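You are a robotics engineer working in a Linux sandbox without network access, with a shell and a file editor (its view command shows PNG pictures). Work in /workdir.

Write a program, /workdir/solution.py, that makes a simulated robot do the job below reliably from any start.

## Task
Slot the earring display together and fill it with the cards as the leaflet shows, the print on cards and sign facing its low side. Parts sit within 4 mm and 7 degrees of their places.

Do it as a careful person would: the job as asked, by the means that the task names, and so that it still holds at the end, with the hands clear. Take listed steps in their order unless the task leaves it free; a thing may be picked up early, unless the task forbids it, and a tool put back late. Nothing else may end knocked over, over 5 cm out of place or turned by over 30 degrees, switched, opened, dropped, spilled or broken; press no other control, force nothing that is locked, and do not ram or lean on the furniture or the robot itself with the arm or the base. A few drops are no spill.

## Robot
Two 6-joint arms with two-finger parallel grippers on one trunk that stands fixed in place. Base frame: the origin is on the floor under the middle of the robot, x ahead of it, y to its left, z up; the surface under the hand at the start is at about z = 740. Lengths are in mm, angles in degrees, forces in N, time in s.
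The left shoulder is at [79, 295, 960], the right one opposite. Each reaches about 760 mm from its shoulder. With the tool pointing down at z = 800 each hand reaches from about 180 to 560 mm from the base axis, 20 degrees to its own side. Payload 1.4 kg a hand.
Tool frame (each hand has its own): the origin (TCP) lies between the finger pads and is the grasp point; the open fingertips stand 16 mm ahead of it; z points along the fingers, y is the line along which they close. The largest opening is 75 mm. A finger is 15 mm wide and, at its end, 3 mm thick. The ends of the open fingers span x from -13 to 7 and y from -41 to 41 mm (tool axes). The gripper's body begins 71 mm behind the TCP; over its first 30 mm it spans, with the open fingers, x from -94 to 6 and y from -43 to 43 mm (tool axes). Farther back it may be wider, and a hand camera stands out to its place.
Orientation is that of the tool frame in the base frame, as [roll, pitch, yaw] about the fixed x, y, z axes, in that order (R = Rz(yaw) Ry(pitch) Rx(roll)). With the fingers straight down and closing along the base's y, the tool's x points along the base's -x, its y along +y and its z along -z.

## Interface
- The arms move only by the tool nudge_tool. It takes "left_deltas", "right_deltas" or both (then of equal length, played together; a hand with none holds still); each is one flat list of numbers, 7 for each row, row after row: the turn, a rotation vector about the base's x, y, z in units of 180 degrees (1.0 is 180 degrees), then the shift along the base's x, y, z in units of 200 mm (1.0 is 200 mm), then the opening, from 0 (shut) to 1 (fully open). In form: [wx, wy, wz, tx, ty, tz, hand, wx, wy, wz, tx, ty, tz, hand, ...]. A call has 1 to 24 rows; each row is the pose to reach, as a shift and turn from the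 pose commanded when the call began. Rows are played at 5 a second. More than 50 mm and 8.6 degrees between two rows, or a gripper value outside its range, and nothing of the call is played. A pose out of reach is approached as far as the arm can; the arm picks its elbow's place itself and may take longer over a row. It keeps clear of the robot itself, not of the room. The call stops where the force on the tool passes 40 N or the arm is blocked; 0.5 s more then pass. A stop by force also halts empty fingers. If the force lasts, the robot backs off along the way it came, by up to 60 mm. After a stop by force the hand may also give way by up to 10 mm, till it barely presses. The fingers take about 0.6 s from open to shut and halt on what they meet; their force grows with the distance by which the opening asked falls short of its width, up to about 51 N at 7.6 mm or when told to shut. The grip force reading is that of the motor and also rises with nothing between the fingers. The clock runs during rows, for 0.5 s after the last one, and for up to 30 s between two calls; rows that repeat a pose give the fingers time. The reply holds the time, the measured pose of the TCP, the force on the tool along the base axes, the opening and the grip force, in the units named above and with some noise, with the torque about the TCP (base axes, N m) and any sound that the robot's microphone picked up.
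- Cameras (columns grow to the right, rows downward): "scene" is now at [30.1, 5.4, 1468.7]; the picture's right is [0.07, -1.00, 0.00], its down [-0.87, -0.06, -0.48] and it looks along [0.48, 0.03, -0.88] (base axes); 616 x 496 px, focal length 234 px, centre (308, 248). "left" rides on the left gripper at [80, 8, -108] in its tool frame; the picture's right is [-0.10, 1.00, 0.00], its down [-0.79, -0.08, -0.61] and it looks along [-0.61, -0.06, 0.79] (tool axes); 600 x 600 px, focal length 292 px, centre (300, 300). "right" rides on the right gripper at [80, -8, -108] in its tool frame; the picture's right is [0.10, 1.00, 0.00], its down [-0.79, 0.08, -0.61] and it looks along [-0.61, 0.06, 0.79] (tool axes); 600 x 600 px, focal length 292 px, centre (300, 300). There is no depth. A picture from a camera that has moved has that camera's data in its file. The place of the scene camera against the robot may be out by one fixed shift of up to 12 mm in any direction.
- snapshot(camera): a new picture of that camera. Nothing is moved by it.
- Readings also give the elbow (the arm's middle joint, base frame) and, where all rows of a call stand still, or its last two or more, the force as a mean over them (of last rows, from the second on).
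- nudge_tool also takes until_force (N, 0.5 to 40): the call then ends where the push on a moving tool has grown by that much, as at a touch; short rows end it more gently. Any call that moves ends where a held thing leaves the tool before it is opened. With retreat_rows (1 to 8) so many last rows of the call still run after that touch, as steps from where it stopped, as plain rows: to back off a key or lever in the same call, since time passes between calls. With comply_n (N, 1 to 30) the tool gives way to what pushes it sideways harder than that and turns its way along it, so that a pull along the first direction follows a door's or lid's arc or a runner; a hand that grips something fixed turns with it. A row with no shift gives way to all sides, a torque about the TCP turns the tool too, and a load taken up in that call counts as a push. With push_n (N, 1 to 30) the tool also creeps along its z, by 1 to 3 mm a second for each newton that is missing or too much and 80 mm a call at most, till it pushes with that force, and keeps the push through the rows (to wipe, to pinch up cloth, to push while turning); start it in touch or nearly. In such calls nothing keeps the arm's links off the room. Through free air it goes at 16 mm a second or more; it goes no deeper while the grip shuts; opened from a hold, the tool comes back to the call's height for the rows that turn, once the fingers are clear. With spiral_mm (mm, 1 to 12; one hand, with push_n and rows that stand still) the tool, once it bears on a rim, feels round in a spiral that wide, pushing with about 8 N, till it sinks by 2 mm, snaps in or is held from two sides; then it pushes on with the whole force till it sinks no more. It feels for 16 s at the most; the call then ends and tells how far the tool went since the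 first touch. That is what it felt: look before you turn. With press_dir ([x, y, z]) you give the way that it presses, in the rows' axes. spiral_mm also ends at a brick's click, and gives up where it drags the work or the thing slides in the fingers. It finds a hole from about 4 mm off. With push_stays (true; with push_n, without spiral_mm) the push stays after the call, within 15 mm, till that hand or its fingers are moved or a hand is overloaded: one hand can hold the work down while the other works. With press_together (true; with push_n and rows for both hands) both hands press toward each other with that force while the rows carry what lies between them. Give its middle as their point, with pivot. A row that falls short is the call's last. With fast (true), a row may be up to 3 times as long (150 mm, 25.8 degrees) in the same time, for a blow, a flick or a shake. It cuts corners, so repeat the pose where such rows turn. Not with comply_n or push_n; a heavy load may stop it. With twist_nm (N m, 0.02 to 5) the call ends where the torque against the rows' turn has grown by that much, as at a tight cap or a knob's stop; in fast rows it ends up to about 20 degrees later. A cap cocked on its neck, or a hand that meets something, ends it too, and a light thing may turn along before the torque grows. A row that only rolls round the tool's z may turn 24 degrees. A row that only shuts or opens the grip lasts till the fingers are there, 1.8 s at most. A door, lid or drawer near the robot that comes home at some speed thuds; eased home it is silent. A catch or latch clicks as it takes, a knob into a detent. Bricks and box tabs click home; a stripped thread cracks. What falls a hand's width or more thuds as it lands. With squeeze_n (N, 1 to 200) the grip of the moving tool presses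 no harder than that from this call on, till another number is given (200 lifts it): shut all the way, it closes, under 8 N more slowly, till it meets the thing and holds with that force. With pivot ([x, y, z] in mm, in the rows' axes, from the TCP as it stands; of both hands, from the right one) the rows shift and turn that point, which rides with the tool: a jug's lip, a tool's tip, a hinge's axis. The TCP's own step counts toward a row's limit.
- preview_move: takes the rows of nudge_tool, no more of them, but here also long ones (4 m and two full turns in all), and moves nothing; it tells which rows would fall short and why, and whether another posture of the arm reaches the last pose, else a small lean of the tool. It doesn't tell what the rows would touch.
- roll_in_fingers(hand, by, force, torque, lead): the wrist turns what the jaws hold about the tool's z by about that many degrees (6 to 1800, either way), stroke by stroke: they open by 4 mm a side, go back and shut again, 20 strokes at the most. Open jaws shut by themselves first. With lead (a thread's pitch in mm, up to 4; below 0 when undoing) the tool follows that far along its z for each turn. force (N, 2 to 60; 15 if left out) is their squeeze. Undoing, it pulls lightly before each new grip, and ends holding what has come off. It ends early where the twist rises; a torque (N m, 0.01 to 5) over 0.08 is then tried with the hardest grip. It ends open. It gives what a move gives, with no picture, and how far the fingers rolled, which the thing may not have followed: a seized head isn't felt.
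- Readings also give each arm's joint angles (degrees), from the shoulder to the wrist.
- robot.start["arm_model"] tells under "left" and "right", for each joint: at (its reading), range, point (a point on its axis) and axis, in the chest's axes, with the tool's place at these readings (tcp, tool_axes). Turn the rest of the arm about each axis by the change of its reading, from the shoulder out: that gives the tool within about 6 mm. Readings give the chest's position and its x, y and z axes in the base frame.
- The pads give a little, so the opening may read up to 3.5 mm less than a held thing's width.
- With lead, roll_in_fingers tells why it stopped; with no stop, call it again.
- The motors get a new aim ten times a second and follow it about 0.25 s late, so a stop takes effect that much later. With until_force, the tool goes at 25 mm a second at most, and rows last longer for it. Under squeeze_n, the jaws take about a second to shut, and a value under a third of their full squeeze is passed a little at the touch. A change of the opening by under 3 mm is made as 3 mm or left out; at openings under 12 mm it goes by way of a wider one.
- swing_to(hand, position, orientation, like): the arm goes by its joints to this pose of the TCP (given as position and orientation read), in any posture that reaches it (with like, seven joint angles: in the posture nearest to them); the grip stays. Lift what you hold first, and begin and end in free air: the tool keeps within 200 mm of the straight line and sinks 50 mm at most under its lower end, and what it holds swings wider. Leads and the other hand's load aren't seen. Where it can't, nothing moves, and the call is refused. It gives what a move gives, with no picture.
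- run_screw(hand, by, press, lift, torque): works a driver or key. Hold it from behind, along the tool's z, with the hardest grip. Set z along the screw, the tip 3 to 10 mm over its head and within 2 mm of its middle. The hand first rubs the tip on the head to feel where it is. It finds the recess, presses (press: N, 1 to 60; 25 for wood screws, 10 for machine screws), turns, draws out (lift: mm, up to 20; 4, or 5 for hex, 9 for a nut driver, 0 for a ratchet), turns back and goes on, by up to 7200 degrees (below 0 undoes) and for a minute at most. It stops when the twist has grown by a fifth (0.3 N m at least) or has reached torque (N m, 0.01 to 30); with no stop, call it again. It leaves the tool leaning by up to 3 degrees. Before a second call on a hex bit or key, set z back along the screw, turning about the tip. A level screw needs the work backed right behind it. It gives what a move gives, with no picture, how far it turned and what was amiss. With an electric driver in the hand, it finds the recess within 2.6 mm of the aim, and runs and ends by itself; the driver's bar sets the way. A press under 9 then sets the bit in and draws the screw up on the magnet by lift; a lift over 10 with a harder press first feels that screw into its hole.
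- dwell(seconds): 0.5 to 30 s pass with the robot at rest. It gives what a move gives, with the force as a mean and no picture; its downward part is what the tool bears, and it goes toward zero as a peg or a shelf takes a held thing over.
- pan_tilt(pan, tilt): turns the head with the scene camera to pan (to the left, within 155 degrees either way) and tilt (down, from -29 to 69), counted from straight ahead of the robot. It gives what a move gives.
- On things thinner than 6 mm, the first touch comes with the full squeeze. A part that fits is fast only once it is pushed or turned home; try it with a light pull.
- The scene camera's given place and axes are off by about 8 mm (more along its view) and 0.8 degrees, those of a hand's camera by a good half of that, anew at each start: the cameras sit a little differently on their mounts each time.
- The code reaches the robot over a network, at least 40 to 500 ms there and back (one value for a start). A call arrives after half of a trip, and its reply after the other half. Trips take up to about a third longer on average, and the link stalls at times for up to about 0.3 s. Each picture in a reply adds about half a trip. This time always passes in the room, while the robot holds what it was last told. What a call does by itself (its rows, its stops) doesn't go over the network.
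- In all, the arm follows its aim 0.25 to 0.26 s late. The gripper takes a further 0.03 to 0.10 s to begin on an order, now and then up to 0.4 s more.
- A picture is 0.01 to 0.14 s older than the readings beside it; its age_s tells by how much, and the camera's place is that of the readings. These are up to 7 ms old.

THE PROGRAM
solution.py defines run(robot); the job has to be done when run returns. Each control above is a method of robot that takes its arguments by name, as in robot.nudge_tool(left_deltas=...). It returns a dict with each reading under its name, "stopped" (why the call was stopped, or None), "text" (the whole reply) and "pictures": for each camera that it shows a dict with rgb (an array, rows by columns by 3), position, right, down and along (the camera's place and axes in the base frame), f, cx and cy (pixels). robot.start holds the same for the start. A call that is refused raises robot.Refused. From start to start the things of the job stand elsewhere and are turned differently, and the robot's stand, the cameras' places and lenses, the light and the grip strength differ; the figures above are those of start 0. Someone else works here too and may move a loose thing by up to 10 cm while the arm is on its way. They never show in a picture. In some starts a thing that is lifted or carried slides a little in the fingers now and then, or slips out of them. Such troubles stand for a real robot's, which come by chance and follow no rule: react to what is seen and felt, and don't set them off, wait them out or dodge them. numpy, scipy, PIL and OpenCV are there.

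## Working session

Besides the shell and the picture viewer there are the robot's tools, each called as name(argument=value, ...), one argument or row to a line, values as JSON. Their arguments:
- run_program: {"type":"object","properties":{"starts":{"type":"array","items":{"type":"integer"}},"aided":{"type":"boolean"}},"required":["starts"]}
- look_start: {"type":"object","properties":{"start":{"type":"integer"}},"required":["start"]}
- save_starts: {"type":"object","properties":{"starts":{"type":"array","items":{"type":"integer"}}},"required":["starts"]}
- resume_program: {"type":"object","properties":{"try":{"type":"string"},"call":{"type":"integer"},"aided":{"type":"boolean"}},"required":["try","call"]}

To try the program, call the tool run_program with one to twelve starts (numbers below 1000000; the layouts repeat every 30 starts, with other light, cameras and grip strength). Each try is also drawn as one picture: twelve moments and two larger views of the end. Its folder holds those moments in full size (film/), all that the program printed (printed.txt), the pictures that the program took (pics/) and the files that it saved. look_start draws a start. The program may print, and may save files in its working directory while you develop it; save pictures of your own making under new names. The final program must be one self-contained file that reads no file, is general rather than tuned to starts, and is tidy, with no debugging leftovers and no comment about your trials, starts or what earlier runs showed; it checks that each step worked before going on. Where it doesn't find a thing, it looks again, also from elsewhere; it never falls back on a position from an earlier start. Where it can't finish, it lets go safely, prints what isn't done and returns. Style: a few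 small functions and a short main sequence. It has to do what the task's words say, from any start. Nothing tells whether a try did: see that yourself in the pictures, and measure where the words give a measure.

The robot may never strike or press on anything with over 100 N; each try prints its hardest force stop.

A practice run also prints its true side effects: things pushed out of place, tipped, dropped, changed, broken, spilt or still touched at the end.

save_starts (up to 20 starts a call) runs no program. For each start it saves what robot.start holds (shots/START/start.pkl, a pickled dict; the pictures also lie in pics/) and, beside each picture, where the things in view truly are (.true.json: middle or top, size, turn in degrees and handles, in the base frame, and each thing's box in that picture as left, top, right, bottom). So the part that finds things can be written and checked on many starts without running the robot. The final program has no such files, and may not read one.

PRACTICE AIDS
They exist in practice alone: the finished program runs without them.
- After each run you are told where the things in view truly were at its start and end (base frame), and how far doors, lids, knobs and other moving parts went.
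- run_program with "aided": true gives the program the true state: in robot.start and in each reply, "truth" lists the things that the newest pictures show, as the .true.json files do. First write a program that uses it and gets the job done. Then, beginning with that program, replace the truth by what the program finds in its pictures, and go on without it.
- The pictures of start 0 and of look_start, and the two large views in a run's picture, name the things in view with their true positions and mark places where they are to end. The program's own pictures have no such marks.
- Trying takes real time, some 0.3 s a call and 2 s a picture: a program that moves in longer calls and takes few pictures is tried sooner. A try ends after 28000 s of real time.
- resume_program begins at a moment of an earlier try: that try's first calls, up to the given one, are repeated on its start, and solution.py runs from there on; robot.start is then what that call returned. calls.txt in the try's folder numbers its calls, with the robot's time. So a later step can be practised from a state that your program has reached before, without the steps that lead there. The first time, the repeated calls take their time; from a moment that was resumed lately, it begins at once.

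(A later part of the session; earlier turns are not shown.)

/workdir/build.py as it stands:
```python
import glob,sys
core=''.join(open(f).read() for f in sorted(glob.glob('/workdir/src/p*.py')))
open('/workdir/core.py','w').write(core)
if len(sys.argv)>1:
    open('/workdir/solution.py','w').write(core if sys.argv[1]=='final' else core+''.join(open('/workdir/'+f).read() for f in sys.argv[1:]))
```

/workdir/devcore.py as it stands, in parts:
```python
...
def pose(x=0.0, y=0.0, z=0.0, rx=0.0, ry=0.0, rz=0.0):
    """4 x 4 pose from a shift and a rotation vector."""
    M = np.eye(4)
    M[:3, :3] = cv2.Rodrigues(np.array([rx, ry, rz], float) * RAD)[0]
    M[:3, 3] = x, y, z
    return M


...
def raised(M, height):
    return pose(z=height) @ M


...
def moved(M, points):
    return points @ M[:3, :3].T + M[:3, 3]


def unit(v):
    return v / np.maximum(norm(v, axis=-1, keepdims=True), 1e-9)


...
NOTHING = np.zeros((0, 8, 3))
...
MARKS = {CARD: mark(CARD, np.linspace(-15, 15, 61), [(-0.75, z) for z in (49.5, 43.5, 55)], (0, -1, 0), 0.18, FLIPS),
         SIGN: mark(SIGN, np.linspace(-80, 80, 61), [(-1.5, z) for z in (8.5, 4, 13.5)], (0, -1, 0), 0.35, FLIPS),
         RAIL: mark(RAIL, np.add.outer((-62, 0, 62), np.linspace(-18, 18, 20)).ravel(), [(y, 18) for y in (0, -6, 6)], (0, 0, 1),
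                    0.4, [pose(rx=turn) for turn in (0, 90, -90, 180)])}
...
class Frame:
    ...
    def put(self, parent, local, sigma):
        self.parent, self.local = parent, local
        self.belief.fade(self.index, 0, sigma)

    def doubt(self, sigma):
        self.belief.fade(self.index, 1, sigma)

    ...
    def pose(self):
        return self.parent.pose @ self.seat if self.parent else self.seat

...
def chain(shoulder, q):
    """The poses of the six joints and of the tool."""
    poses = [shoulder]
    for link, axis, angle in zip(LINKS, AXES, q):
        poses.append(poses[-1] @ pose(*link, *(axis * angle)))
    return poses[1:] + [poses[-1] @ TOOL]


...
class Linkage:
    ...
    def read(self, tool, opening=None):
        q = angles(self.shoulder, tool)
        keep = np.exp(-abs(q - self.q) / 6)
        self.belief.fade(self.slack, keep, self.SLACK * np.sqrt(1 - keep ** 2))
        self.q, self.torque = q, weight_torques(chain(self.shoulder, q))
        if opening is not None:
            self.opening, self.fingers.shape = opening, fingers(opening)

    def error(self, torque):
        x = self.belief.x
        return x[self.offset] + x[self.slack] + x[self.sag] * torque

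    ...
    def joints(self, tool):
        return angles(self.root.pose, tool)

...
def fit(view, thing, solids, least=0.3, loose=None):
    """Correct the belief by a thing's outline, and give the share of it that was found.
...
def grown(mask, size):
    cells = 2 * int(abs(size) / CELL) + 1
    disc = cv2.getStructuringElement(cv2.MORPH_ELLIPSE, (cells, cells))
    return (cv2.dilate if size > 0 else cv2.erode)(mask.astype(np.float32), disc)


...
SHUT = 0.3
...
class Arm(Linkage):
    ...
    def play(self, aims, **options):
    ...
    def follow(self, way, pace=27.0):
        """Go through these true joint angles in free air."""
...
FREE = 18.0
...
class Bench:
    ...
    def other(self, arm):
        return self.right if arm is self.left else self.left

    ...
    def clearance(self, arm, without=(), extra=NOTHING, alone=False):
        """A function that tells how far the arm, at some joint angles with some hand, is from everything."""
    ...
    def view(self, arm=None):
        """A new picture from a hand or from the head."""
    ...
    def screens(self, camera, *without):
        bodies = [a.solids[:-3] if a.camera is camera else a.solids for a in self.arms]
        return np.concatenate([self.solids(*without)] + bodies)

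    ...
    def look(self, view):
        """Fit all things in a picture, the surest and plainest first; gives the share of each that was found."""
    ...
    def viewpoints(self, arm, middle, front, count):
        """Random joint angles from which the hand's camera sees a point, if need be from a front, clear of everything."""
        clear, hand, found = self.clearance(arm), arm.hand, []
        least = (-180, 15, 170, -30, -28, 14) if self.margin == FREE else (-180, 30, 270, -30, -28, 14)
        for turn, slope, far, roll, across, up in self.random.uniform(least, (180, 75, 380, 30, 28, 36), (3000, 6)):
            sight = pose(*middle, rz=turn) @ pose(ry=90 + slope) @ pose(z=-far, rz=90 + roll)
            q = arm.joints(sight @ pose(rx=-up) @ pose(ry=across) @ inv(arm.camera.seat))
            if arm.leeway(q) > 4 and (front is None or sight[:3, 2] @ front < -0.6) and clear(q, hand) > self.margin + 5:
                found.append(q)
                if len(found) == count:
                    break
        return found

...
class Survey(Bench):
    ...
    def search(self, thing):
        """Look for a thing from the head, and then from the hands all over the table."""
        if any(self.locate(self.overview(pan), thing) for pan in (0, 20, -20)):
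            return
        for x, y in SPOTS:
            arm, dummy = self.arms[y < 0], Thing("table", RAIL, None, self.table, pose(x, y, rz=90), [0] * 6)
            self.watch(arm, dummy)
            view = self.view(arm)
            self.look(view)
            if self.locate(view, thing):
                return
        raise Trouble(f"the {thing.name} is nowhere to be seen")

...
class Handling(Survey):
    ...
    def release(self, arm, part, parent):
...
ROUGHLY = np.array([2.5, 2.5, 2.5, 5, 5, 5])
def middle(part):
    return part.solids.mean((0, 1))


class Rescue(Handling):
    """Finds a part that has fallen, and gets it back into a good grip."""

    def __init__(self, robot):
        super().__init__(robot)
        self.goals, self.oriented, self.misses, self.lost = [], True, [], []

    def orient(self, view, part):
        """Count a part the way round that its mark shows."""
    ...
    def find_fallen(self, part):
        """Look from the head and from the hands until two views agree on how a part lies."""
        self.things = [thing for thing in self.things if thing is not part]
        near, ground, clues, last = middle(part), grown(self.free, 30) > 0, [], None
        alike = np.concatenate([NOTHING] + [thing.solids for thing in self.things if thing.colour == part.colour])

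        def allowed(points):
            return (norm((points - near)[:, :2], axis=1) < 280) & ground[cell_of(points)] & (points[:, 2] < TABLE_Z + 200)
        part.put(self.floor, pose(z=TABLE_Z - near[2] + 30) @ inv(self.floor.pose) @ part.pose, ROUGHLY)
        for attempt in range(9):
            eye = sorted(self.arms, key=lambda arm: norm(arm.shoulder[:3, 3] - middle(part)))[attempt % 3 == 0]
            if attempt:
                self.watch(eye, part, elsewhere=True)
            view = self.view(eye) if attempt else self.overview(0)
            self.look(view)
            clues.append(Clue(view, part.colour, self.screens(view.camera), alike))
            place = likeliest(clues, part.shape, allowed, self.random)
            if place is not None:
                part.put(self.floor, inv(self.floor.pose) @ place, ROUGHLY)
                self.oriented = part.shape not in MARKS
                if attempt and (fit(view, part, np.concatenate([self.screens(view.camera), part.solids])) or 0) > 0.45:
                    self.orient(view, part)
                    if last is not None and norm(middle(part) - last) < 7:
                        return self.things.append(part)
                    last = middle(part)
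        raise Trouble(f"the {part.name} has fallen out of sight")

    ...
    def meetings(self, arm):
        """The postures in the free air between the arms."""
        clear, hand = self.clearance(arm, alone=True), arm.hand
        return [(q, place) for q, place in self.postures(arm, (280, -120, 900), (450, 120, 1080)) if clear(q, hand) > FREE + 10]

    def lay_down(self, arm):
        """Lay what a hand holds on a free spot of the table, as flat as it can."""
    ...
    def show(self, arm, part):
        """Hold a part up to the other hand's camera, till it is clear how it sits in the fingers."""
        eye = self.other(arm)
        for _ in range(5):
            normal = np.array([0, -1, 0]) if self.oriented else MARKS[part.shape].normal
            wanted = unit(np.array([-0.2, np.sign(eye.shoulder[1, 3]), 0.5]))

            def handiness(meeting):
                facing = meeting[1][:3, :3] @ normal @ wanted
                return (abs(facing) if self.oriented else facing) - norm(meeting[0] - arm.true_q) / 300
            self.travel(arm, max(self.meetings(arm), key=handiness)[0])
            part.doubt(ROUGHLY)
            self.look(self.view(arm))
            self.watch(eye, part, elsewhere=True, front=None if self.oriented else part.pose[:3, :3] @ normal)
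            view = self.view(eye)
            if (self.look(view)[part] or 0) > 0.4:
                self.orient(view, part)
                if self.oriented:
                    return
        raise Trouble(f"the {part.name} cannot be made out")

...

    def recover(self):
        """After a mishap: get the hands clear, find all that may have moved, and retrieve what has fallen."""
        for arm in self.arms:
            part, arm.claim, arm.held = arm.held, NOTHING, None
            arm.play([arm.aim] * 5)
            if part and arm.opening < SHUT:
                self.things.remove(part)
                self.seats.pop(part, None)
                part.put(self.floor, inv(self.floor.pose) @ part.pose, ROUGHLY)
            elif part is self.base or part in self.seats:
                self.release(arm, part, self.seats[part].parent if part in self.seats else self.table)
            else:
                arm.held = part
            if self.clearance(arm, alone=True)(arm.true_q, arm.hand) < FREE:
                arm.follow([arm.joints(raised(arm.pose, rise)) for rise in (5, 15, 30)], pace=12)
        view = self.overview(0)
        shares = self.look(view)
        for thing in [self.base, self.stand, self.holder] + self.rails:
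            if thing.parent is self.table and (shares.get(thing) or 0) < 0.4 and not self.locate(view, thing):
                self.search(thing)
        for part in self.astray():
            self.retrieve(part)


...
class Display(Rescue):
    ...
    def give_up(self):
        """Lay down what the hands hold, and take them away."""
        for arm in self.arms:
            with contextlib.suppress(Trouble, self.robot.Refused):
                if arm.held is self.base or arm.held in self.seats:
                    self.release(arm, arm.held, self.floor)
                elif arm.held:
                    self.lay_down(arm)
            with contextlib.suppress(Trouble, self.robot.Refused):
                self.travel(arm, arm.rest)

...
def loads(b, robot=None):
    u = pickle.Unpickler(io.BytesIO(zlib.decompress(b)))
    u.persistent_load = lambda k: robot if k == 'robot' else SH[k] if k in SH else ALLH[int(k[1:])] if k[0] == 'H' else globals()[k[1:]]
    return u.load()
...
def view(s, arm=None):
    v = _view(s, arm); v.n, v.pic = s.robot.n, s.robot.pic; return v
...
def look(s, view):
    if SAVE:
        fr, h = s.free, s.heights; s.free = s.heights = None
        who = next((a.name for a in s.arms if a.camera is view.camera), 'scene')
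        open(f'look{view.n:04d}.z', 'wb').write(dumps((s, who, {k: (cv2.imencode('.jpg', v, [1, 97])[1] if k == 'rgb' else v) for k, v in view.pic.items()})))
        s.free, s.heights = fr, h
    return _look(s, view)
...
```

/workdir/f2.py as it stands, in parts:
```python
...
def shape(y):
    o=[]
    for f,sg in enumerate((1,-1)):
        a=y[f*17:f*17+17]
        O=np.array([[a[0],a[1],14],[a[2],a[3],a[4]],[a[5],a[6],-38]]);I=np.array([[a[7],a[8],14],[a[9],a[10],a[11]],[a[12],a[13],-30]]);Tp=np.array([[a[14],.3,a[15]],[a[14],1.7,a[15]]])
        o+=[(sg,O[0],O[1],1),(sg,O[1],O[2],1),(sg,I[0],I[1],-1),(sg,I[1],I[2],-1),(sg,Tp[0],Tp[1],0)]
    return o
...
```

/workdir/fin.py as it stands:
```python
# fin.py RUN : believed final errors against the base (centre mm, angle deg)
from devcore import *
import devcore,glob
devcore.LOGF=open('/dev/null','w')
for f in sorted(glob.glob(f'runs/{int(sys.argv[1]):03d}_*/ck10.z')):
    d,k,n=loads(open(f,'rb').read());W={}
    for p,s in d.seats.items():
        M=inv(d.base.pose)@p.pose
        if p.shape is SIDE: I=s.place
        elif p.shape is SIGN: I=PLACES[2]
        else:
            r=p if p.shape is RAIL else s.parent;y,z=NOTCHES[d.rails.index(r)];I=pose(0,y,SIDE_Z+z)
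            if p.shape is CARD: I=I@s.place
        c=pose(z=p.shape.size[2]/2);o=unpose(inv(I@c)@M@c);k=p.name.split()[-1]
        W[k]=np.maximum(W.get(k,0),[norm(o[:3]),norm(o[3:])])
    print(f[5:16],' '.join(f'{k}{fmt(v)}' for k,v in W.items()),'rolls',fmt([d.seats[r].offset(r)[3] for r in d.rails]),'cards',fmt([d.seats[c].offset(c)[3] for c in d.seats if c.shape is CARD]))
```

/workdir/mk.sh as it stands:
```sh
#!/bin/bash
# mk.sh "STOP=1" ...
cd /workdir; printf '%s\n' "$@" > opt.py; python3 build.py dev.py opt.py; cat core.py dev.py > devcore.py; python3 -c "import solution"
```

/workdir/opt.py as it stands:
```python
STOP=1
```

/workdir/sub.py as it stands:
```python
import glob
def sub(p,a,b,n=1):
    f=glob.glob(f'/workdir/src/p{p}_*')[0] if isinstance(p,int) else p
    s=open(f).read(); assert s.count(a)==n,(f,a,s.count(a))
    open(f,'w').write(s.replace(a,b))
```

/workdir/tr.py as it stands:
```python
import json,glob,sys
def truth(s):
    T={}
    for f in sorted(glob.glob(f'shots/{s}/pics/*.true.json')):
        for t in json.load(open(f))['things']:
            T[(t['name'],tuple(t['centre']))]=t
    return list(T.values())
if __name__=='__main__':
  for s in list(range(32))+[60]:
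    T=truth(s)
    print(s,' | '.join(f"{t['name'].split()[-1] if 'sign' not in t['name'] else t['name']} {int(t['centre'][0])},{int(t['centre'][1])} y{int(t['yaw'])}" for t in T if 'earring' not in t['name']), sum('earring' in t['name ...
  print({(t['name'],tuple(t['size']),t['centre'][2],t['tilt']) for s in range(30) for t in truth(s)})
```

```bash
cd /workdir && python3 - <<'E'
from sub import sub
sub(5,'''        least = (-180, 15, 170, -30, -28, 14) if self.margin == FREE else (-180, 30, 270, -30, -28, 14)
''','''        least = (-180, min(15, (930 - middle[2]) / 4), 170, -30, -28, 14) if self.margin == FREE else (-180, 30, 270, -30, -28, 14)
''')
sub(8,'''        near, ground, clues, last = middle(part), grown(self.free, 30) > 0, [], None
''','''        near, ground, clues, fitted = middle(part), grown(self.free, 30) > 0, [], False
''')
sub(8,'''            if place is not None:
                part.put(self.floor, inv(self.floor.pose) @ place, ROUGHLY)
                self.oriented = part.shape not in MARKS
                if attempt and (fit(view, part, np.concatenate([self.screens(view.camera), part.solids])) or 0) > 0.45:
                    self.orient(view, part)
                    if last is not None and norm(middle(part) - last) < 7:
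                        return self.things.append(part)
                    last = middle(part)
''','''            if place is None:
                continue
            agreed = fitted and mismatch(moved(place, part.shape.solids), part.solids) < 12
            if agreed:
                part.doubt(ROUGHLY / 4)
            else:
                part.put(self.floor, inv(self.floor.pose) @ place, ROUGHLY)
                self.oriented = part.shape not in MARKS
            if attempt and (fit(view, part, np.concatenate([self.screens(view.camera), part.solids])) or 0) > 0.42:
                self.orient(view, part)
                if agreed:
                    return self.things.append(part)
                fitted = True
            else:
                fitted = agreed
''')
sub(8,'''class Rescue(Handling):''','''def mismatch(these, those):
    """How far the worst corner of some solids is from all corners of others."""
    return norm(these.reshape(-1, 1, 3) - those.reshape(-1, 3), axis=2).min(1).max()


class Rescue(Handling):''')
sub(8,'''        view = self.view(arm)
        if (self.look(view)[thing] or 0) > 0.4:
            self.orient(view, thing)
        return True
''','''        self.look(self.view(arm))
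        return True
''')
sub(8,'''    def recover(self):
        """After a mishap: get the hands clear, find all that may have moved, and retrieve what has fallen."""
        for arm in self.arms:
            part, arm.claim, arm.held = arm.held, NOTHING, None
            arm.play([arm.aim] * 5)
            if part and arm.opening < SHUT:
                self.things.remove(part)
                self.seats.pop(part, None)
                part.put(self.floor, inv(self.floor.pose) @ part.pose, ROUGHLY)
            elif part is self.base or part in self.seats:
                self.release(arm, part, self.seats[part].parent if part in self.seats else self.table)
            else:
                arm.held = part
            if self.clearance(arm, alone=True)(arm.true_q, arm.hand) < FREE:
                arm.follow([arm.joints(raised(arm.pose, rise)) for rise in (5, 15, 30)], pace=12)
''','''    def get_clear(self, arm):
        """Find out what a hand still holds, let go of what is not loose, and rise to free air."""
        part, arm.claim, arm.held = arm.held, NOTHING, None
        arm.play([arm.aim] * 5)
        if part is self.base or part in self.seats:
            self.release(arm, part, self.seats[part].parent if part in self.seats else self.table)
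        elif part and arm.opening < SHUT:
            self.things.remove(part)
            part.put(self.floor, inv(self.floor.pose) @ part.pose, ROUGHLY)
        else:
            arm.held = part
        if self.clearance(arm, alone=True)(arm.true_q, arm.hand) < FREE:
            arm.follow([arm.joints(raised(arm.pose, rise)) for rise in (5, 15, 30)], pace=12)

    def recover(self):
        """After a mishap: get the hands clear, find all that may have moved, and retrieve what has fallen."""
        for arm in self.arms:
            self.get_clear(arm)
''')
sub(9,'''                if arm.held is self.base or arm.held in self.seats:
                    self.release(arm, arm.held, self.floor)
                elif arm.held:
                    self.lay_down(arm)
''','''                self.get_clear(arm)
                if arm.held:
                    self.lay_down(arm)
''')
E
./mk.sh STOP=99; cat > x.py <<'E'
from devcore import *
import devcore
devcore.LOGF=sys.stdout
d,k,n=loads(open('runs/033_start9/ckfail.z','rb').read(),type('Fake',(),{'n':0,'t':0})())
arm=[a for a in d.arms if a.held][0];part=arm.held;eye=d.other(arm)
m=d.meetings(arm)
wanted = unit(np.array([-0.2, np.sign(eye.shoulder[1, 3]), 0.5]))
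m=sorted(m,key=lambda x:-(x[1][:3,:3]@(0,-1,0)@wanted))
for q,pl in m[:14]:
    arm.read(chain(arm.shoulder,q-arm.error(arm.torque))[-1])
    print(middle(part),len(d.viewpoints(eye,middle(part),None,40)),len(d.viewpoints(eye,middle(part),part.pose[:3,:3]@(0,-1,0),40)))
E
python3 x.py
```

```text
[305.62  85.71 925.96] 7 2
[ 427.36   97.16 1000.16] 8 1
[362.19 100.07 944.11] 40 29
[315.97  29.34 915.16] 7 0
[315.32 117.61 997.67] 40 2
[415.11 115.09 989.32] 30 1
[ 368.05  111.13 1068.26] 17 1
[386.68  -3.82 949.2 ] 28 16
[312.19 118.52 990.68] 40 2
[ 445.75   85.59 1008.84] 40 29
[317.45  23.02 970.78] 36 9
[415.09  59.39 910.22] 7 3
[ 347.44   80.09 1015.56] 40 13
[ 441.61  -11.05 1073.87] 40 20
```

```bash
cd /workdir; time OMP_NUM_THREADS=1 timeout 560 python3 fake.py 24 13 2 7
```

```text
24 site[356.3 27.7 -87.3] t1000 cpu66 hauls1 aside1 cards10 drawn[-28.6 16.5] minJ3 [67, 68, 71, 71] []
13 site[396.1 -12.7 -93.0] t1032 cpu91 hauls1 aside0 cards9 drawn[0.0 0.0] minJ3 [59, 66, 67, 67] []
2 site[412.4 -10.3 -100.6] t1016 cpu67 hauls1 aside2 cards9 drawn[0.0 0.0] minJ3 [55, 56, 58, 58] []
7 site[385.0 -62.4 -83.1] t967 cpu68 hauls1 aside1 cards9 drawn[0.0 0.0] minJ3 [54, 60, 64, 67] []
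real	2m49.227s
user	4m53.464s
sys	0m0.367s
```

```bash
cd /workdir && ./mk.sh STOP=99
```

```text
(no output)
```

run_program(
  starts=[8,22,41,53,54,13],
)

```text
start 8: the program ran to its end; ended at 1572 s after 875 calls; force stops 0; side effects: none; picture: runs/034_start8/film.png
truly, at the start (base frame, mm): display base middle [504.0, -42.0, 751.0], turned 95.0 degrees; stepped side middle [480.0, -314.0, 834.0], turned -89.0 degrees; stepped side middle [481.0, -366.0, 834.0], turned -89.0 degrees; slotted rail middle [243.0, 145.0, 749.0], turned -104.0 degrees; slotted rail middle [223.0, -166.0, 749.0], turned -92.0 degrees; slotted rail middle [325.0, -112.0, 749.0], turned -70.0 degrees; green earring card middle [411.0, 213.0, 775.0], turned -104.0 degrees; green earring card middle [370.0, 291.0, 775.0], turned -104.0 degrees; green earring card middle [451.0, 135.0, 775.0], turned -104.0 degrees; yellow earring card middle [339.0, 163.0, 775.0], turned -104.0 degrees; yellow earring card middle [483.0, 263.0, 775.0], turned -104.0 degrees; yellow earring card middle [427.0, 277.0, 775.0], turned -104.0 degrees; red earring card middle [467.0, 199.0, 775.0], turned -104.0 degrees; red earring card middle [395.0, 149.0, 775.0], turned -104.0 degrees; red earring card middle [354.0, 227.0, 775.0], turned -104.0 degrees; blue sign middle [479.0, -262.0, 768.0], turned -179.0 degrees
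truly, at the end (base frame, mm): display base middle [376.0, -43.0, 751.0], turned 89.0 degrees; stepped side middle [377.0, 55.0, 836.0], turned -91.0 degrees; stepped side middle [375.0, -143.0, 836.0], turned -91.0 degrees; slotted rail middle [324.0, -43.0, 781.0], turned -91.0 degrees; slotted rail middle [412.0, -45.0, 841.0], turned -91.0 degrees; slotted rail middle [368.0, -44.0, 811.0], turned 89.0 degrees; green earring card middle [321.0, 19.0, 809.0], turned -91.0 degrees; green earring card middle [320.0, -42.0, 809.0], turned -91.0 degrees; green earring card middle [319.0, -105.0, 809.0], turned -91.0 degrees; yellow earring card middle [364.0, -106.0, 839.0], turned -91.0 degrees; yellow earring card middle [368.0, 18.0, 840.0], turned -91.0 degrees; yellow earring card middle [365.0, -43.0, 839.0], turned -91.0 degrees; red earring card middle [410.0, 18.0, 869.0], turned -91.0 degrees; red earring card middle [409.0, -44.0, 869.0], turned -91.0 degrees; red earring card middle [407.0, -106.0, 869.0], turned -91.0 degrees; blue sign middle [438.0, -46.0, 932.0], turned -91.0 degrees
done 10 t 1572 real 1985 []

start 22: the program ran to its end; ended at 1530 s after 693 calls; force stops 0; side effects: none; picture: runs/034_start22/film.png
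truly, at the start (base frame, mm): display base middle [407.0, -73.0, 751.0], turned 82.0 degrees; stepped side middle [363.0, -312.0, 834.0], turned -86.0 degrees; stepped side middle [367.0, -364.0, 834.0], turned -86.0 degrees; slotted rail middle [267.0, 301.0, 749.0], turned 67.0 degrees; slotted rail middle [183.0, -130.0, 749.0], turned 101.0 degrees; slotted rail middle [262.0, 53.0, 749.0], turned -84.0 degrees; green earring card middle [454.0, 200.0, 775.0], turned -108.0 degrees; green earring card middle [420.0, 280.0, 775.0], turned -108.0 degrees; green earring card middle [488.0, 119.0, 775.0], turned -108.0 degrees; yellow earring card middle [378.0, 155.0, 775.0], turned -108.0 degrees; yellow earring card middle [530.0, 244.0, 775.0], turned -108.0 degrees; yellow earring card middle [475.0, 262.0, 775.0], turned -108.0 degrees; red earring card middle [509.0, 181.0, 775.0], turned -108.0 degrees; red earring card middle [433.0, 137.0, 775.0], turned -108.0 degrees; red earring card middle [399.0, 218.0, 775.0], turned -108.0 degrees; blue sign middle [359.0, -260.0, 768.0], turned -176.0 degrees
truly, at the end (base frame, mm): display base middle [385.0, -78.0, 751.0], turned 88.0 degrees; stepped side middle [388.0, 22.0, 836.0], turned -92.0 degrees; stepped side middle [382.0, -176.0, 836.0], turned -92.0 degrees; slotted rail middle [377.0, -77.0, 811.0], turned -92.0 degrees; slotted rail middle [333.0, -75.0, 781.0], turned 88.0 degrees; slotted rail middle [421.0, -78.0, 841.0], turned -92.0 degrees; green earring card middle [331.0, -13.0, 809.0], turned -92.0 degrees; green earring card middle [330.0, -75.0, 809.0], turned -92.0 degrees; green earring card middle [326.0, -137.0, 809.0], turned -92.0 degrees; yellow earring card middle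 [371.0, -139.0, 839.0], turned -92.0 degrees; yellow earring card middle [373.0, -77.0, 839.0], turned -92.0 degrees; yellow earring card middle [375.0, -14.0, 839.0], turned -92.0 degrees; red earring card middle [418.0, -16.0, 869.0], turned -92.0 degrees; red earring card middle [417.0, -78.0, 869.0], turned -92.0 degrees; red earring card middle [416.0, -140.0, 869.0], turned -92.0 degrees; blue sign middle [447.0, -78.0, 932.0], turned -92.0 degrees
done 10 t 1529 real 1798 []

start 41: the program ran to its end; ended at 1293 s after 444 calls; force stops 0; side effects: none; picture: runs/034_start41/film.png
truly, at the start (base frame, mm): display base middle [470.0, -16.0, 751.0], turned 7.0 degrees; stepped side middle [411.0, -255.0, 834.0], turned -107.0 degrees; stepped side middle [395.0, -305.0, 834.0], turned -107.0 degrees; slotted rail middle [223.0, 224.0, 749.0], turned -94.0 degrees; slotted rail middle [220.0, -34.0, 749.0], turned -94.0 degrees; slotted rail middle [275.0, 132.0, 749.0], turned 94.0 degrees; green earring card middle [474.0, 217.0, 775.0], turned -107.0 degrees; green earring card middle [438.0, 298.0, 775.0], turned -107.0 degrees; green earring card middle [510.0, 137.0, 775.0], turned -107.0 degrees; yellow earring card middle [399.0, 171.0, 775.0], turned -107.0 degrees; yellow earring card middle [548.0, 264.0, 775.0], turned -107.0 degrees; yellow earring card middle [493.0, 281.0, 775.0], turned -107.0 degrees; red earring card middle [529.0, 200.0, 775.0], turned -107.0 degrees; red earring card middle [454.0, 154.0, 775.0], turned -107.0 degrees; red earring card middle [418.0, 234.0, 775.0], turned -107.0 degrees; blue sign middle [426.0, -205.0, 768.0], turned 163.0 degrees
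truly, at the end (base frame, mm): display base middle [321.0, -15.0, 751.0], turned -88.0 degrees; stepped side middle [318.0, 85.0, 836.0], turned -88.0 degrees; stepped side middle [336.0, -115.0, 846.0], turned -89.0 degrees; slotted rail middle [233.0, 471.0, 749.0], turned 87.0 degrees; slotted rail middle [506.0, 374.0, 749.0], turned -12.0 degrees; slotted rail middle [302.0, 311.0, 749.0], turned -87.0 degrees; green earring card middle [474.0, 217.0, 775.0], turned -107.0 degrees; green earring card middle [438.0, 298.0, 775.0], turned -107.0 degrees; green earring card middle [510.0, 137.0, 775.0], turned -107.0 degrees; yellow earring card middle [399.0, 171.0, 775.0], turned -107.0 degrees; yellow earring card middle [548.0, 264.0, 775.0], turned -107.0 degrees; yellow earring card middle [493.0, 281.0, 775.0], turned -107.0 degrees; red earring card middle [529.0, 200.0, 775.0], turned -107.0 degrees; red earring card middle [454.0, 154.0, 775.0], turned -107.0 degrees; red earring card middle [418.0, 234.0, 775.0], turned -107.0 degrees; blue sign middle [426.0, -205.0, 768.0], turned 163.0 degrees
FAILED in 2 Trouble('the side has fallen out of sight')

start 53: the program ran to its end; ended at 2613 s after 1315 calls; force stops 0; side effects: none; picture: runs/034_start53/film.png
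truly, at the start (base frame, mm): display base middle [403.0, -81.0, 751.0], turned -177.0 degrees; stepped side middle [433.0, -387.0, 834.0], turned -91.0 degrees; stepped side middle [433.0, -438.0, 834.0], turned -91.0 degrees; slotted rail middle [198.0, 162.0, 749.0], turned -91.0 degrees; slotted rail middle [185.0, -142.0, 749.0], turned 80.0 degrees; slotted rail middle [246.0, 221.0, 749.0], turned 91.0 degrees; green earring card middle [383.0, 196.0, 775.0], turned -94.0 degrees; green earring card middle [330.0, 266.0, 775.0], turned -94.0 degrees; green earring card middle [436.0, 126.0, 775.0], turned -94.0 degrees; yellow earring card middle [320.0, 135.0, 775.0], turned -94.0 degrees; yellow earring card middle [446.0, 258.0, 775.0], turned -94.0 degrees; yellow earring card middle [388.0, 262.0, 775.0], turned -94.0 degrees; red earring card middle [441.0, 192.0, 775.0], turned -94.0 degrees; red earring card middle [378.0, 131.0, 775.0], turned -94.0 degrees; red earring card middle [325.0, 201.0, 775.0], turned -94.0 degrees; blue sign middle [434.0, -335.0, 768.0], turned 179.0 degrees
truly, at the end (base frame, mm): display base middle [446.0, -93.0, 751.0], turned -83.0 degrees; stepped side middle [433.0, 6.0, 836.0], turned -83.0 degrees; stepped side middle [459.0, -190.0, 836.0], turned -83.0 degrees; slotted rail middle [438.0, -94.0, 812.0], turned -83.0 degrees; slotted rail middle [394.0, -99.0, 782.0], turned 97.0 degrees; slotted rail middle [482.0, -87.0, 841.0], turned 97.0 degrees; green earring card middle [395.0, -99.0, 810.0], turned -83.0 degrees; green earring card middle [403.0, -161.0, 810.0], turned -83.0 degrees; green earring card middle [387.0, -38.0, 810.0], turned -83.0 degrees; yellow earring card middle [447.0, -154.0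, 840.0], turned -83.0 degrees; yellow earring card middle [440.0, -93.0, 840.0], turned -83.0 degrees; yellow earring card middle [432.0, -32.0, 840.0], turned -83.0 degrees; red earring card middle [470.0, -26.0, 869.0], turned -83.0 degrees; red earring card middle [478.0, -88.0, 869.0], turned -83.0 degrees; red earring card middle [486.0, -149.0, 869.0], turned -83.0 degrees; blue sign middle [562.0, -99.0, 741.0], turned -79.0 degrees
FAILED in 8 Trouble('the sign cannot be made out')

start 54: the program ran to its end; ended at 2189 s after 1120 calls; force stops 0; side effects: none; picture: runs/034_start54/film.png
truly, at the start (base frame, mm): display base middle [469.0, 56.0, 751.0], turned -89.0 degrees; stepped side middle [459.0, -227.0, 834.0], turned -79.0 degrees; stepped side middle [468.0, -278.0, 834.0], turned -79.0 degrees; slotted rail middle [292.0, 311.0, 749.0], turned -90.0 degrees; slotted rail middle [588.0, 20.0, 749.0], turned 91.0 degrees; slotted rail middle [348.0, 151.0, 749.0], turned -92.0 degrees; green earring card middle [532.0, 319.0, 775.0], turned -82.0 degrees; green earring card middle [465.0, 376.0, 775.0], turned -82.0 degrees; green earring card middle [598.0, 261.0, 775.0], turned -82.0 degrees; yellow earring card middle [483.0, 245.0, 775.0], turned -82.0 degrees; yellow earring card middle [580.0, 392.0, 775.0], turned -82.0 degrees; yellow earring card middle [523.0, 384.0, 775.0], turned -82.0 degrees; red earring card middle [589.0, 326.0, 775.0], turned -82.0 degrees; red earring card middle [541.0, 253.0, 775.0], turned -82.0 degrees; red earring card middle [474.0, 311.0, 775.0], turned -82.0 degrees; blue sign middle [449.0, -175.0, 768.0], turned -169.0 degrees
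truly, at the end (base frame, mm): display base middle [386.0, -1.0, 751.0], turned -93.0 degrees; stepped side middle [392.0, 99.0, 836.0], turned -93.0 degrees; stepped side middle [381.0, -98.0, 836.0], turned -93.0 degrees; slotted rail middle [379.0, 0.0, 811.0], turned 87.0 degrees; slotted rail middle [335.0, 2.0, 781.0], turned 87.0 degrees; slotted rail middle [422.0, -1.0, 842.0], turned -93.0 degrees; green earring card middle [334.0, 65.0, 809.0], turned -93.0 degrees; green earring card middle [331.0, 3.0, 809.0], turned -93.0 degrees; green earring card middle [327.0, -59.0, 809.0], turned -93.0 degrees; yellow earring card middle [374.0, 1.0, 839.0], turned -93.0 degrees; yellow earring card middle [377.0, 62.0, 839.0], turned -93.0 degrees; yellow earring card middle [371.0, -61.0, 839.0], turned -93.0 degrees; red earring card middle [420.0, 0.0, 870.0], turned -93.0 degrees; red earring card middle [425.0, 61.0, 870.0], turned -93.0 degrees; red earring card middle [417.0, -62.0, 871.0], turned -93.0 degrees; blue sign middle [448.0, -1.0, 932.0], turned -93.0 degrees
done 10 t 2188 real 2785 []

start 13: the program ran to its end; ended at 1570 s after 806 calls; force stops 0; side effects: none; picture: runs/034_start13/film.png
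truly, at the start (base frame, mm): display base middle [397.0, -9.0, 751.0], turned -22.0 degrees; stepped side middle [403.0, -247.0, 834.0], turned -81.0 degrees; stepped side middle [412.0, -298.0, 834.0], turned -81.0 degrees; slotted rail middle [396.0, 425.0, 749.0], turned -174.0 degrees; slotted rail middle [171.0, -57.0, 749.0], turned -89.0 degrees; slotted rail middle [232.0, 271.0, 749.0], turned 94.0 degrees; green earring card middle [368.0, 235.0, 775.0], turned -88.0 degrees; green earring card middle [307.0, 298.0, 775.0], turned -88.0 degrees; green earring card middle [428.0, 171.0, 775.0], turned -88.0 degrees; yellow earring card middle [312.0, 167.0, 775.0], turned -88.0 degrees; yellow earring card middle [423.0, 303.0, 775.0], turned -88.0 degrees; yellow earring card middle [365.0, 301.0, 775.0], turned -88.0 degrees; red earring card middle [426.0, 237.0, 775.0], turned -88.0 degrees; red earring card middle [370.0, 169.0, 775.0], turned -88.0 degrees; red earring card middle [310.0, 232.0, 775.0], turned -88.0 degrees; blue sign middle [395.0, -195.0, 768.0], turned -171.0 degrees
truly, at the end (base frame, mm): display base middle [414.0, -7.0, 751.0], turned -102.0 degrees; stepped side middle [434.0, 89.0, 836.0], turned -102.0 degrees; stepped side middle [393.0, -104.0, 836.0], turned -102.0 degrees; slotted rail middle [448.0, -15.0, 841.0], turned 78.0 degrees; slotted rail middle [363.0, 4.0, 781.0], turned -102.0 degrees; slotted rail middle [406.0, -6.0, 811.0], turned 78.0 degrees; green earring card middle [359.0, 4.0, 809.0], turned -102.0 degrees; green earring card middle [373.0, 65.0, 809.0], turned -102.0 degrees; green earring card middle [350.0, -57.0, 809.0], turned -102.0 degrees; yellow earring card middle [392.0, -67.0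, 839.0], turned -102.0 degrees; yellow earring card middle [416.0, 55.0, 839.0], turned -102.0 degrees; yellow earring card middle [402.0, -4.0, 839.0], turned -102.0 degrees; red earring card middle [444.0, -14.0, 869.0], turned -102.0 degrees; red earring card middle [431.0, -75.0, 869.0], turned -102.0 degrees; red earring card middle [458.0, 47.0, 869.0], turned -102.0 degrees; blue sign middle [474.0, -20.0, 932.0], turned -102.0 degrees
done 10 t 1569 real 1985 []
```

```bash
cd /workdir; python3 fin.py 034; for s in 8 22 41 53 54 13; do echo "== $s"; grep -n "TROUBLE\|RECOVER\|^STEP" runs/034_start$s/log.txt | cut -c1-170; done
```

```text
034_start13 side[1.4 1.2] rail[0.6 0.5] card[2.7 5.6] sign[1.3 0.7] rolls [0.4 0.3 0.1] cards [3.8 4.1 3.1 0.9 5.3 -4.0 -4.7 4.2 1.1]
034_start22 side[2.6 1.8] rail[1.0 0.6] card[2.8 4.7] sign[1.1 1.2] rolls [0.1 0.6 0.2] cards [4.2 4.1 1.3 3.8 4.1 4.1 4.2 4.2 -0.2]
034_start54 side[3.4 2.4] rail[1.4 0.8] card[3.0 4.9] sign[2.1 0.4] rolls [0.2 0.4 0.2] cards [-0.1 -5.0 -0.1 4.0 4.4 4.0 4.4 4.6 4.5]
034_start8/ side[1.8 1.2] rail[1.2 0.4] card[2.7 4.6] sign[2.4 0.1] rolls [0.4 0.2 0.2] cards [-0.3 1.4 4.0 -4.6 -0.1 1.5 3.7 4.4 4.5]
== 8
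1:STEP 0 survey call 0 t 0 real 0 cpu 0
28:STEP 1 set_base call 31 t 91.1 real 77 cpu 12
63:STEP 2 set_sides call 76 t 198.9 real 307 cpu 72
114:STEP 3 set_rails call 147 t 319.5 real 456 cpu 90
244:  TROUBLE the left arm was stopped: stopped in row 19 (left hand): the held thing left the tool; the commanded pose is now the measured one
245:  RECOVER 316 None
359:STEP 4 set_cards call 470 t 866.2 real 1167 cpu 158
440:STEP 5 set_cards call 590 t 1071.8 real 1404 cpu 175
519:STEP 6 set_cards call 710 t 1289.0 real 1658 cpu 192
594:STEP 7 set_lost_cards call 813 t 1442.9 real 1856 cpu 213
595:STEP 8 set_sign call 813 t 1442.9 real 1856 cpu 213
625:STEP 9 check call 853 t 1509.3 real 1947 cpu 219
== 22
1:STEP 0 survey call 0 t 0 real 0 cpu 0
35:STEP 1 set_base call 43 t 131.3 real 113 cpu 16
58:STEP 2 set_sides call 71 t 257.0 real 325 cpu 87
110:STEP 3 set_rails call 145 t 412.6 real 511 cpu 104
213:STEP 4 set_cards call 291 t 694.6 real 868 cpu 132
289:STEP 5 set_cards call 401 t 914.2 real 1104 cpu 151
366:STEP 6 set_cards call 516 t 1148.5 real 1355 cpu 171
444:STEP 7 set_lost_cards call 631 t 1371.5 real 1639 cpu 192
445:STEP 8 set_sign call 631 t 1371.5 real 1639 cpu 192
473:STEP 9 check call 672 t 1466.2 real 1763 cpu 198
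== 41
1:STEP 0 survey call 0 t 0 real 0 cpu 0
28:STEP 1 set_base call 30 t 93.1 real 72 cpu 12
115:STEP 2 set_sides call 157 t 370.6 real 490 cpu 99
166:  TROUBLE the right arm was stopped: stopped in row 6 (right hand): the held thing left the tool; the commanded pose is now the measured one
167:  RECOVER 218 None
189:  TROUBLE the side has fallen out of sight
190:  RECOVER 248 None
211:  TROUBLE the side has fallen out of sight
212:  RECOVER 279 None
234:  TROUBLE the side has fallen out of sight
235:  RECOVER 312 None
257:  TROUBLE the side has fallen out of sight
258:  RECOVER 342 None
279:  TROUBLE the side has fallen out of sight
280:  RECOVER 375 None
301:  TROUBLE the side has fallen out of sight
302:  RECOVER 407 None
323:  TROUBLE the side has fallen out of sight
332:    log('  RECOVER', s.robot.n, getattr(s, 'why', None)); open(f'ckr{s.robot.n}.z', 'wb').write(dumps((s, 0, s.robot.n))); _rec(s)
== 53
1:STEP 0 survey call 0 t 0 real 0 cpu 0
35:STEP 1 set_base call 43 t 125.5 real 110 cpu 16
80:STEP 2 set_sides call 101 t 305.4 real 407 cpu 104
132:STEP 3 set_rails call 183 t 465.5 real 600 cpu 122
171:  TROUBLE the right arm fell short
172:  RECOVER 240 None
336:STEP 4 set_cards call 478 t 1007.8 real 1213 cpu 177
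434:STEP 5 set_cards call 630 t 1280.7 real 1528 cpu 198
477:  TROUBLE the left arm was stopped: stopped in row 12 (left hand): the held thing left the tool; the commanded pose is now the measured one
478:  RECOVER 680 None
566:STEP 6 set_cards call 807 t 1655.0 real 1919 cpu 230
649:STEP 7 set_lost_cards call 924 t 1861.6 real 2150 cpu 252
650:STEP 8 set_sign call 924 t 1861.6 real 2150 cpu 252
804:  TROUBLE the right arm fell short
805:  RECOVER 1162 None
807:  TROUBLE the right arm fell short
808:  RECOVER 1165 None
829:  TROUBLE the sign cannot be made out
830:  RECOVER 1191 None
849:  TROUBLE the sign cannot be made out
850:  RECOVER 1216 None
869:  TROUBLE the sign cannot be made out
870:  RECOVER 1239 None
889:  TROUBLE the sign cannot be made out
890:  RECOVER 1262 None
909:  TROUBLE the sign cannot be made out
910:  RECOVER 1285 None
929:  TROUBLE the sign cannot be made out
== 54
1:STEP 0 survey call 0 t 0 real 0 cpu 0
28:STEP 1 set_base call 31 t 96.2 real 79 cpu 11
64:STEP 2 set_sides call 77 t 205.7 real 311 cpu 71
116:STEP 3 set_rails call 151 t 347.3 real 484 cpu 88
522:STEP 4 set_cards call 709 t 1404.0 real 1974 cpu 192
608:STEP 5 set_cards call 837 t 1634.2 real 2204 cpu 210
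683:STEP 6 set_cards call 945 t 1829.5 real 2414 cpu 232
758:STEP 7 set_lost_cards call 1058 t 2039.2 real 2641 cpu 254
759:STEP 8 set_sign call 1058 t 2039.2 real 2641 cpu 254
787:STEP 9 check call 1099 t 2127.6 real 2749 cpu 261
== 13
1:STEP 0 survey call 0 t 0 real 0 cpu 0
35:STEP 1 set_base call 41 t 115.7 real 99 cpu 17
87:STEP 2 set_sides call 112 t 347.0 real 462 cpu 150
147:STEP 3 set_rails call 203 t 498.1 real 655 cpu 174
241:STEP 4 set_cards call 352 t 758.7 real 1011 cpu 208
350:STEP 5 set_cards call 513 t 1041.3 real 1364 cpu 240
429:STEP 6 set_cards call 631 t 1253.5 real 1630 cpu 261
504:STEP 7 set_lost_cards call 744 t 1435.5 real 1847 cpu 283
505:STEP 8 set_sign call 744 t 1435.5 real 1847 cpu 283
533:STEP 9 check call 785 t 1512.6 real 1950 cpu 291
```

```bash
cd /workdir && sed -n 140,190p runs/034_start41/log.txt | cut -c1-200
```

```text
  STATE side h0.1 x-0.2 r0.1;
 192 t434 plan side right [22.0 0.0 88.0] tilt39 flip0 lean0
 196 t449 go right n3 q[2, 2, 128, 12, -11, 15]
 197 t449 look right stand82 side50 sign76
 199 t452 look right stand80 side55 sign78
 200 t454 hover right n1 [0.9 -0.4 0.3 -0.1 -0.2 0.1]
 202 t457 close_on side True w5.5 off[1.3 0.0 1.4 0.0 -0.4 0.0]
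 205 t468 go right n3 q[39, 3, 131, 14, -22, 31]
 207 t468 look left base76 stand45 holder74 side57 side*44 sign62
 207 t468 look right base86 holder84 stand84 rail83 side*47 sign75 side68
 210 t479 go left n2 q[-22, 46, 65, 84, -49, 112]
 212 t479 look left base60 stand64 side56 side*44 sign61
 212 t479 look right base84 holder87 stand83 side*54 sign72 side67
 213 t483 hover right n1 [0.2 -0.3 0.3 -0.1 0.3 -0.1]
 215 t483 look left base60 stand64 side55 side*42 sign61
 215 t483 look right base86 holder87 stand83 side*53 sign73 side69
   STOPPED 218 stopped in row 6 (right hand): the held thing left the tool; the commanded pose is now the measured one t: 490.4
left_position: [419.5, 45.4, 900.3]
left_orientation: [175.6, 48.4, 50.7]
left_force: [-2.9, 0.7, 0.2]
left_ft_torque: [0.03, -0.01, 0.0]
left_gripper_width: 22.6
left_grip_force: 0.0
left_joint angles: [22.9, 45.7, 0.0, 64.6, 81.3, 42.6, -109.5]
left_elbow: [251.9, 218.9, 1144.0]
right_pos
  TROUBLE the right arm was stopped: stopped in row 6 (right hand): the held thing left the tool; the commanded pose is now the measured one
  RECOVER 218 None
 222 t503 go left n1 q[55, -8, 98, 72, 0, 0] err[-0.6 1.1 -1.6 1.1 0.5 0.3] bias[0.3 -0.1 0.0 -0.0 -0.3 0.0]
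 224 t512 go right n1 q[-55, -8, 98, 72, 0, 0]
 226 t513 look scene base61 stand74 holder77 rail84 rail71 rail72 side66 sign33
 228 t514 look scene base61 stand75 holder76 rail84 rail71 rail72 side67 sign32
 229 t520 go right n1 q[-21, -21, 113, 70, -9, 64] err[-1.4 -0.3 0.1 -0.6 1.3 -1.7] bias[0.4 -0.2 -0.2 -0.2 -0.1 0.4]
 230 t520 look right stand88
 231 t525 go right n1 q[-22, -21, 110, 68, 9, 14]
 232 t525 look right stand71 base56 sign81
 234 t539 go left n1 q[-73, 27, 81, 22, 14, -50] err[0.7 -0.2 -0.6 1.4 -0.5 0.1] bias[-0.0 0.1 0.0 -0.3 -0.2 -0.0]
 235 t539 look left stand72 sign58
 236 t547 go right n2 q[-29, -22, 115, 70, 15, -54]
 237 t547 look right base60 stand78 holder77 rail62 rail70 side59 sign73
 239 t558 go right n3 q[-37, -5, 111, 65, 5, 75]
 240 t558 look right stand65
 241 t566 go left n1 q[-51, 45, 77, -8, -30, -34] err[-0.1 -0.3 -0.8 2.1 0.1 0.3] bias[-0.0 0.3 -0.0 -0.6 -0.2 0.0]
 242 t566 look left stand71
 244 t579 go right n2 q[-13, -28, 127, 47, 21, -26]
 245 t579 look right base80 holder79 stand73 rail63 side61 sign70
 245 t579 orient mid[335.4 -115.3 802.3] x[9.9 0.1 -1.5] y[-0.1 10.0 0.1] z[1.5 -0.1 9.9] orientedTrue
 247 t592 go right n2 q[25, -18, 114, 79, 17, -77] err[0.8 -0.5 0.9 -0.9 -0.8 1.4] bias[0.3 -0.0 -0.5 -0.0 0.2 0.4]
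 248 t592 look right base76 holder89 stand59 rail70 rail75 rail76 side56 sign84
  TROUBLE the side has fallen out of sight
  RECOVER 248 None
```

```bash
cd /workdir && sed -n 650,812p runs/034_start53/log.txt | grep -v " look " | cut -c1-170 | head -90
```

```text
STEP 8 set_sign call 924 t 1861.6 real 2150 cpu 252
 924 t1862 plan sign right [0.0 0.0 42.0] tilt-36 flip1 lean0
 926 t1870 go right n1 q[-6, 14, 133, -2, 3, -4] err[0.2 -1.1 -0.4 1.8 -0.6 -0.7] bias[-0.1 0.6 1.5 -1.5 0.6 -0.6]
 937 t1889 hover right n8 [2.1 0.1 1.4 -0.1 -0.8 -0.1]
 939 t1892 close_on sign True w2.1 off[-2.1 0.0 -0.6 0.0 0.4 0.0]
 943 t1909 go left n3 q[55, -8, 98, 72, 0, 0]
 945 t1918 go right n3 q[20, 35, 61, 69, 33, -61] err[-0.9 2.7 -3.8 1.8 0.9 -0.0] bias[0.2 1.0 1.5 -1.2 0.8 -0.5]
 950 t1930 go left n1 q[-25, -6, 131, -17, -24, 7]
 955 t1938 hover right n3 [-1.0 3.1 2.8 -0.2 -0.2 0.4]
 965 t1956 hover right n8 [-1.3 4.0 4.4 0.2 -0.1 0.3]
   DOWN sign [-0.7 1.6 16.2] [-0.7 2.8 14.8] r1.4
   eased [0.0 0.0 -2.5] [0.0 -0.7 -0.0] [0.0 -0.7 -0.0] -> [1.9 -0.3 7.2] [1.8 1.2 11.4] r-1.0 
   pressed [0.0 0.0 -5.0] -> [3.7 -0.1 -0.0] [3.6 1.3 6.5] r-2.4 
   pressed [-0.0 0.0 -8.5] -> [3.2 -0.1 0.1] [3.1 1.7 5.5] r-3.7 
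   pressed [-0.0 0.0 -11.5] -> [2.0 -0.0 -0.0] [1.9 2.2 5.1] r-4.1 
   pressed [0.0 0.0 -11.5] -> [1.6 0.6 -0.2] [1.5 3.7 5.2] r-4.6 
 991 t1993 go left n2 q[-9, 16, 111, 1, -68, 15]
 999 t2010 hover right n6 [-1.3 4.1 2.7 0.0 -0.2 0.3]
 1009 t2028 hover right n8 [-1.3 4.1 4.0 -0.0 -0.1 0.2]
   DOWN sign [-1.2 0.9 8.5] [-1.2 2.4 7.2] r0.8
   pressed [-0.0 0.0 -5.0] -> [3.4 0.9 0.8] [3.4 2.6 3.4] r-0.1 
   pressed [-0.0 0.0 -8.5] -> [4.7 0.2 0.1] [4.6 2.5 5.4] r-1.7 
   pressed [-0.1 0.0 -11.5] -> [5.7 0.0 1.1] [5.7 2.4 3.7] r-2.9 
   pressed [-0.1 0.0 -11.5] -> [4.9 -0.1 0.0] [4.9 2.3 0.7] r-4.2 
 1034 t2055 centre [-0.4 0.0 0.0] [-0.5 2.0 2.9] r-3.8
  STATE LEAN-1.7 side h2.9 x0.3 r-0.2; side h1.7 x-0.4 r-3.1; rail h-0.8 x0.8 r-1.4; rail h1.2 x1.0 r-0.6; rail h0.8 x0.5 r-1.0; sign h10.4 x1.2 r-2.8;
 1041 t2070 go left n2 q[-34, 19, 109, 18, -10, 50]
  RESEAT side [-0.2 -0.1 1.9 0.0 1.1 0.0]
 1043 t2070 plan side None
 1043 t2070 plan rail None
 1043 t2070 plan rail None
 1043 t2070 plan rail left [-60.0 0.0 20.0] tilt0 flip0 lean0
 1043 t2070 plan sign right [-25.0 0.0 42.0] tilt-36 flip1 lean0
 1046 t2084 go right n1 q[-55, -8, 98, 72, 0, 0] err[2.2 1.6 -3.8 2.7 -1.1 0.7] bias[-0.3 -0.3 1.5 -0.8 0.3 -0.7]
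 1048 t2093 go left n2 q[-48, 53, 52, 75, 0, 48]
 1052 t2099 hover left n1 [0.3 0.6 0.5 -0.0 -0.3 0.2]
 1054 t2101 close_on rail True w17.5 off[0.6 0.0 0.3 0.0 0.5 0.0]
 1056 t2110 go right n1 q[-4, 28, 97, 64, 67, -72] err[-0.6 -1.0 -0.3 -0.0 -0.0 1.8] bias[0.0 0.1 1.5 -1.0 0.2 -1.1]
   DOWN side [-0.4 0.2 3.2] [-0.5 0.3 -0.0] r0.5
   pressed [0.0 -0.0 -11.0] -> [0.2 0.2 -0.2] [0.2 0.1 -0.6] r0.0 
  STATE LEAN-0.7 side h-0.3 x0.2 r0.0; side h0.8 x0.4 r-1.5; rail h-0.5 x0.1 r-0.1; rail h0.5 x0.2 r-0.8; rail h1.4 x-0.5 r-1.9; sign h10.8 x-3.5 r0.1;
 1069 t2130 go left n2 q[-46, 31, 68, 33, 25, -31]
 1072 t2130 locate base False [428.1 -76.4 -95.7]
 1073 t2135 go left n1 q[-41, 40, 35, 64, -3, -21]
 1076 t2135 locate base False [427.9 -76.5 -95.7]
 1077 t2142 go left n1 q[-26, 40, 49, 64, -40, 48]
  RESEAT sign [-7.2 0.4 10.8 6.2 0.0 0.2]
 1079 t2142 plan sign right [0.0 0.0 42.0] tilt-36 flip1 lean0
 1082 t2154 go left n1 q[55, -8, 98, 72, 0, 0]
 1084 t2160 go right n2 q[21, 39, 52, 73, 32, -58] err[-0.2 1.9 -5.1 2.8 -0.1 -0.8] bias[0.1 0.2 1.5 -0.9 0.2 -0.9]
 1095 t2180 hover right n8 [-1.7 2.6 4.4 -0.1 -0.1 0.3]
 1097 t2184 close_on sign True w2.1 off[0.0 -0.0 -0.2 -0.0 -0.5 0.0]
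 1099 t2192 go left n1 q[-16, 24, 94, 53, -58, 99]
 1110 t2199 centre [-1.1 -0.2 0.7] [-1.1 0.7 1.6] r0.1
  STATE LEAN-0.5 side h-0.1 x-0.1 r-0.3; side h-0.1 x0.2 r-0.7; rail h-0.1 x-0.6 r-0.0; rail h0.5 x0.0 r-1.3; rail h0.4 x-0.4 r-1.1; sign h8.5 x-0.8 r-0.4;
 1116 t2213 go left n2 q[-20, 28, 79, 37, -54, 38]
  RESEAT sign [0.3 0.8 9.1 -0.3 -0.5 0.1]
 1118 t2213 plan sign right [50.0 0.0 42.0] tilt-24 flip0 lean0
 1121 t2223 go right n2 q[8, 32, 69, 75, 23, 105] err[0.2 3.7 -7.4 6.0 -0.1 -1.6] bias[0.5 0.2 1.5 -1.2 0.0 -0.4]
 1132 t2243 hover right n8 [-0.5 3.5 8.7 -0.8 -0.6 1.0]
 1134 t2247 close_on sign True w2.1 off[-1.3 0.0 10.9 0.0 0.3 0.0]
   DOWN sign [-1.7 0.7 2.3] [-1.7 0.3 -0.3] r0.7
   pressed [0.0 0.0 -5.0] -> [-0.4 -0.2 0.1] [-0.5 0.7 5.7] r-3.4 
   pressed [0.0 0.0 -8.5] -> [11.8 -3.3 -31.2] [10.7 -1.7 -9.7] r-7.3 
 1159 t2273 centre [0.7 -3.2 -24.3] [0.6 -3.0 -19.8] r-7.8 cpu7
   TEXT 1162 ['right hand out of reach, approached as far as the arm can: row 3 (row 3: joint 4 at its end (1 is at the shoulder); short by 5.0 mm and 1.0 degrees)']
  TROUBLE the right arm fell short
  RECOVER 1162 None
   TEXT 1163 []
  TROUBLE the right arm fell short
  RECOVER 1165 None
 1169 t2297 go left n1 q[55, -8, 98, 72, 0, 0]
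 1171 t2306 go right n1 q[-55, -8, 98, 72, 0, 0]
 1173 t2307 locate base True [448.4 -89.1 -82.8]
```

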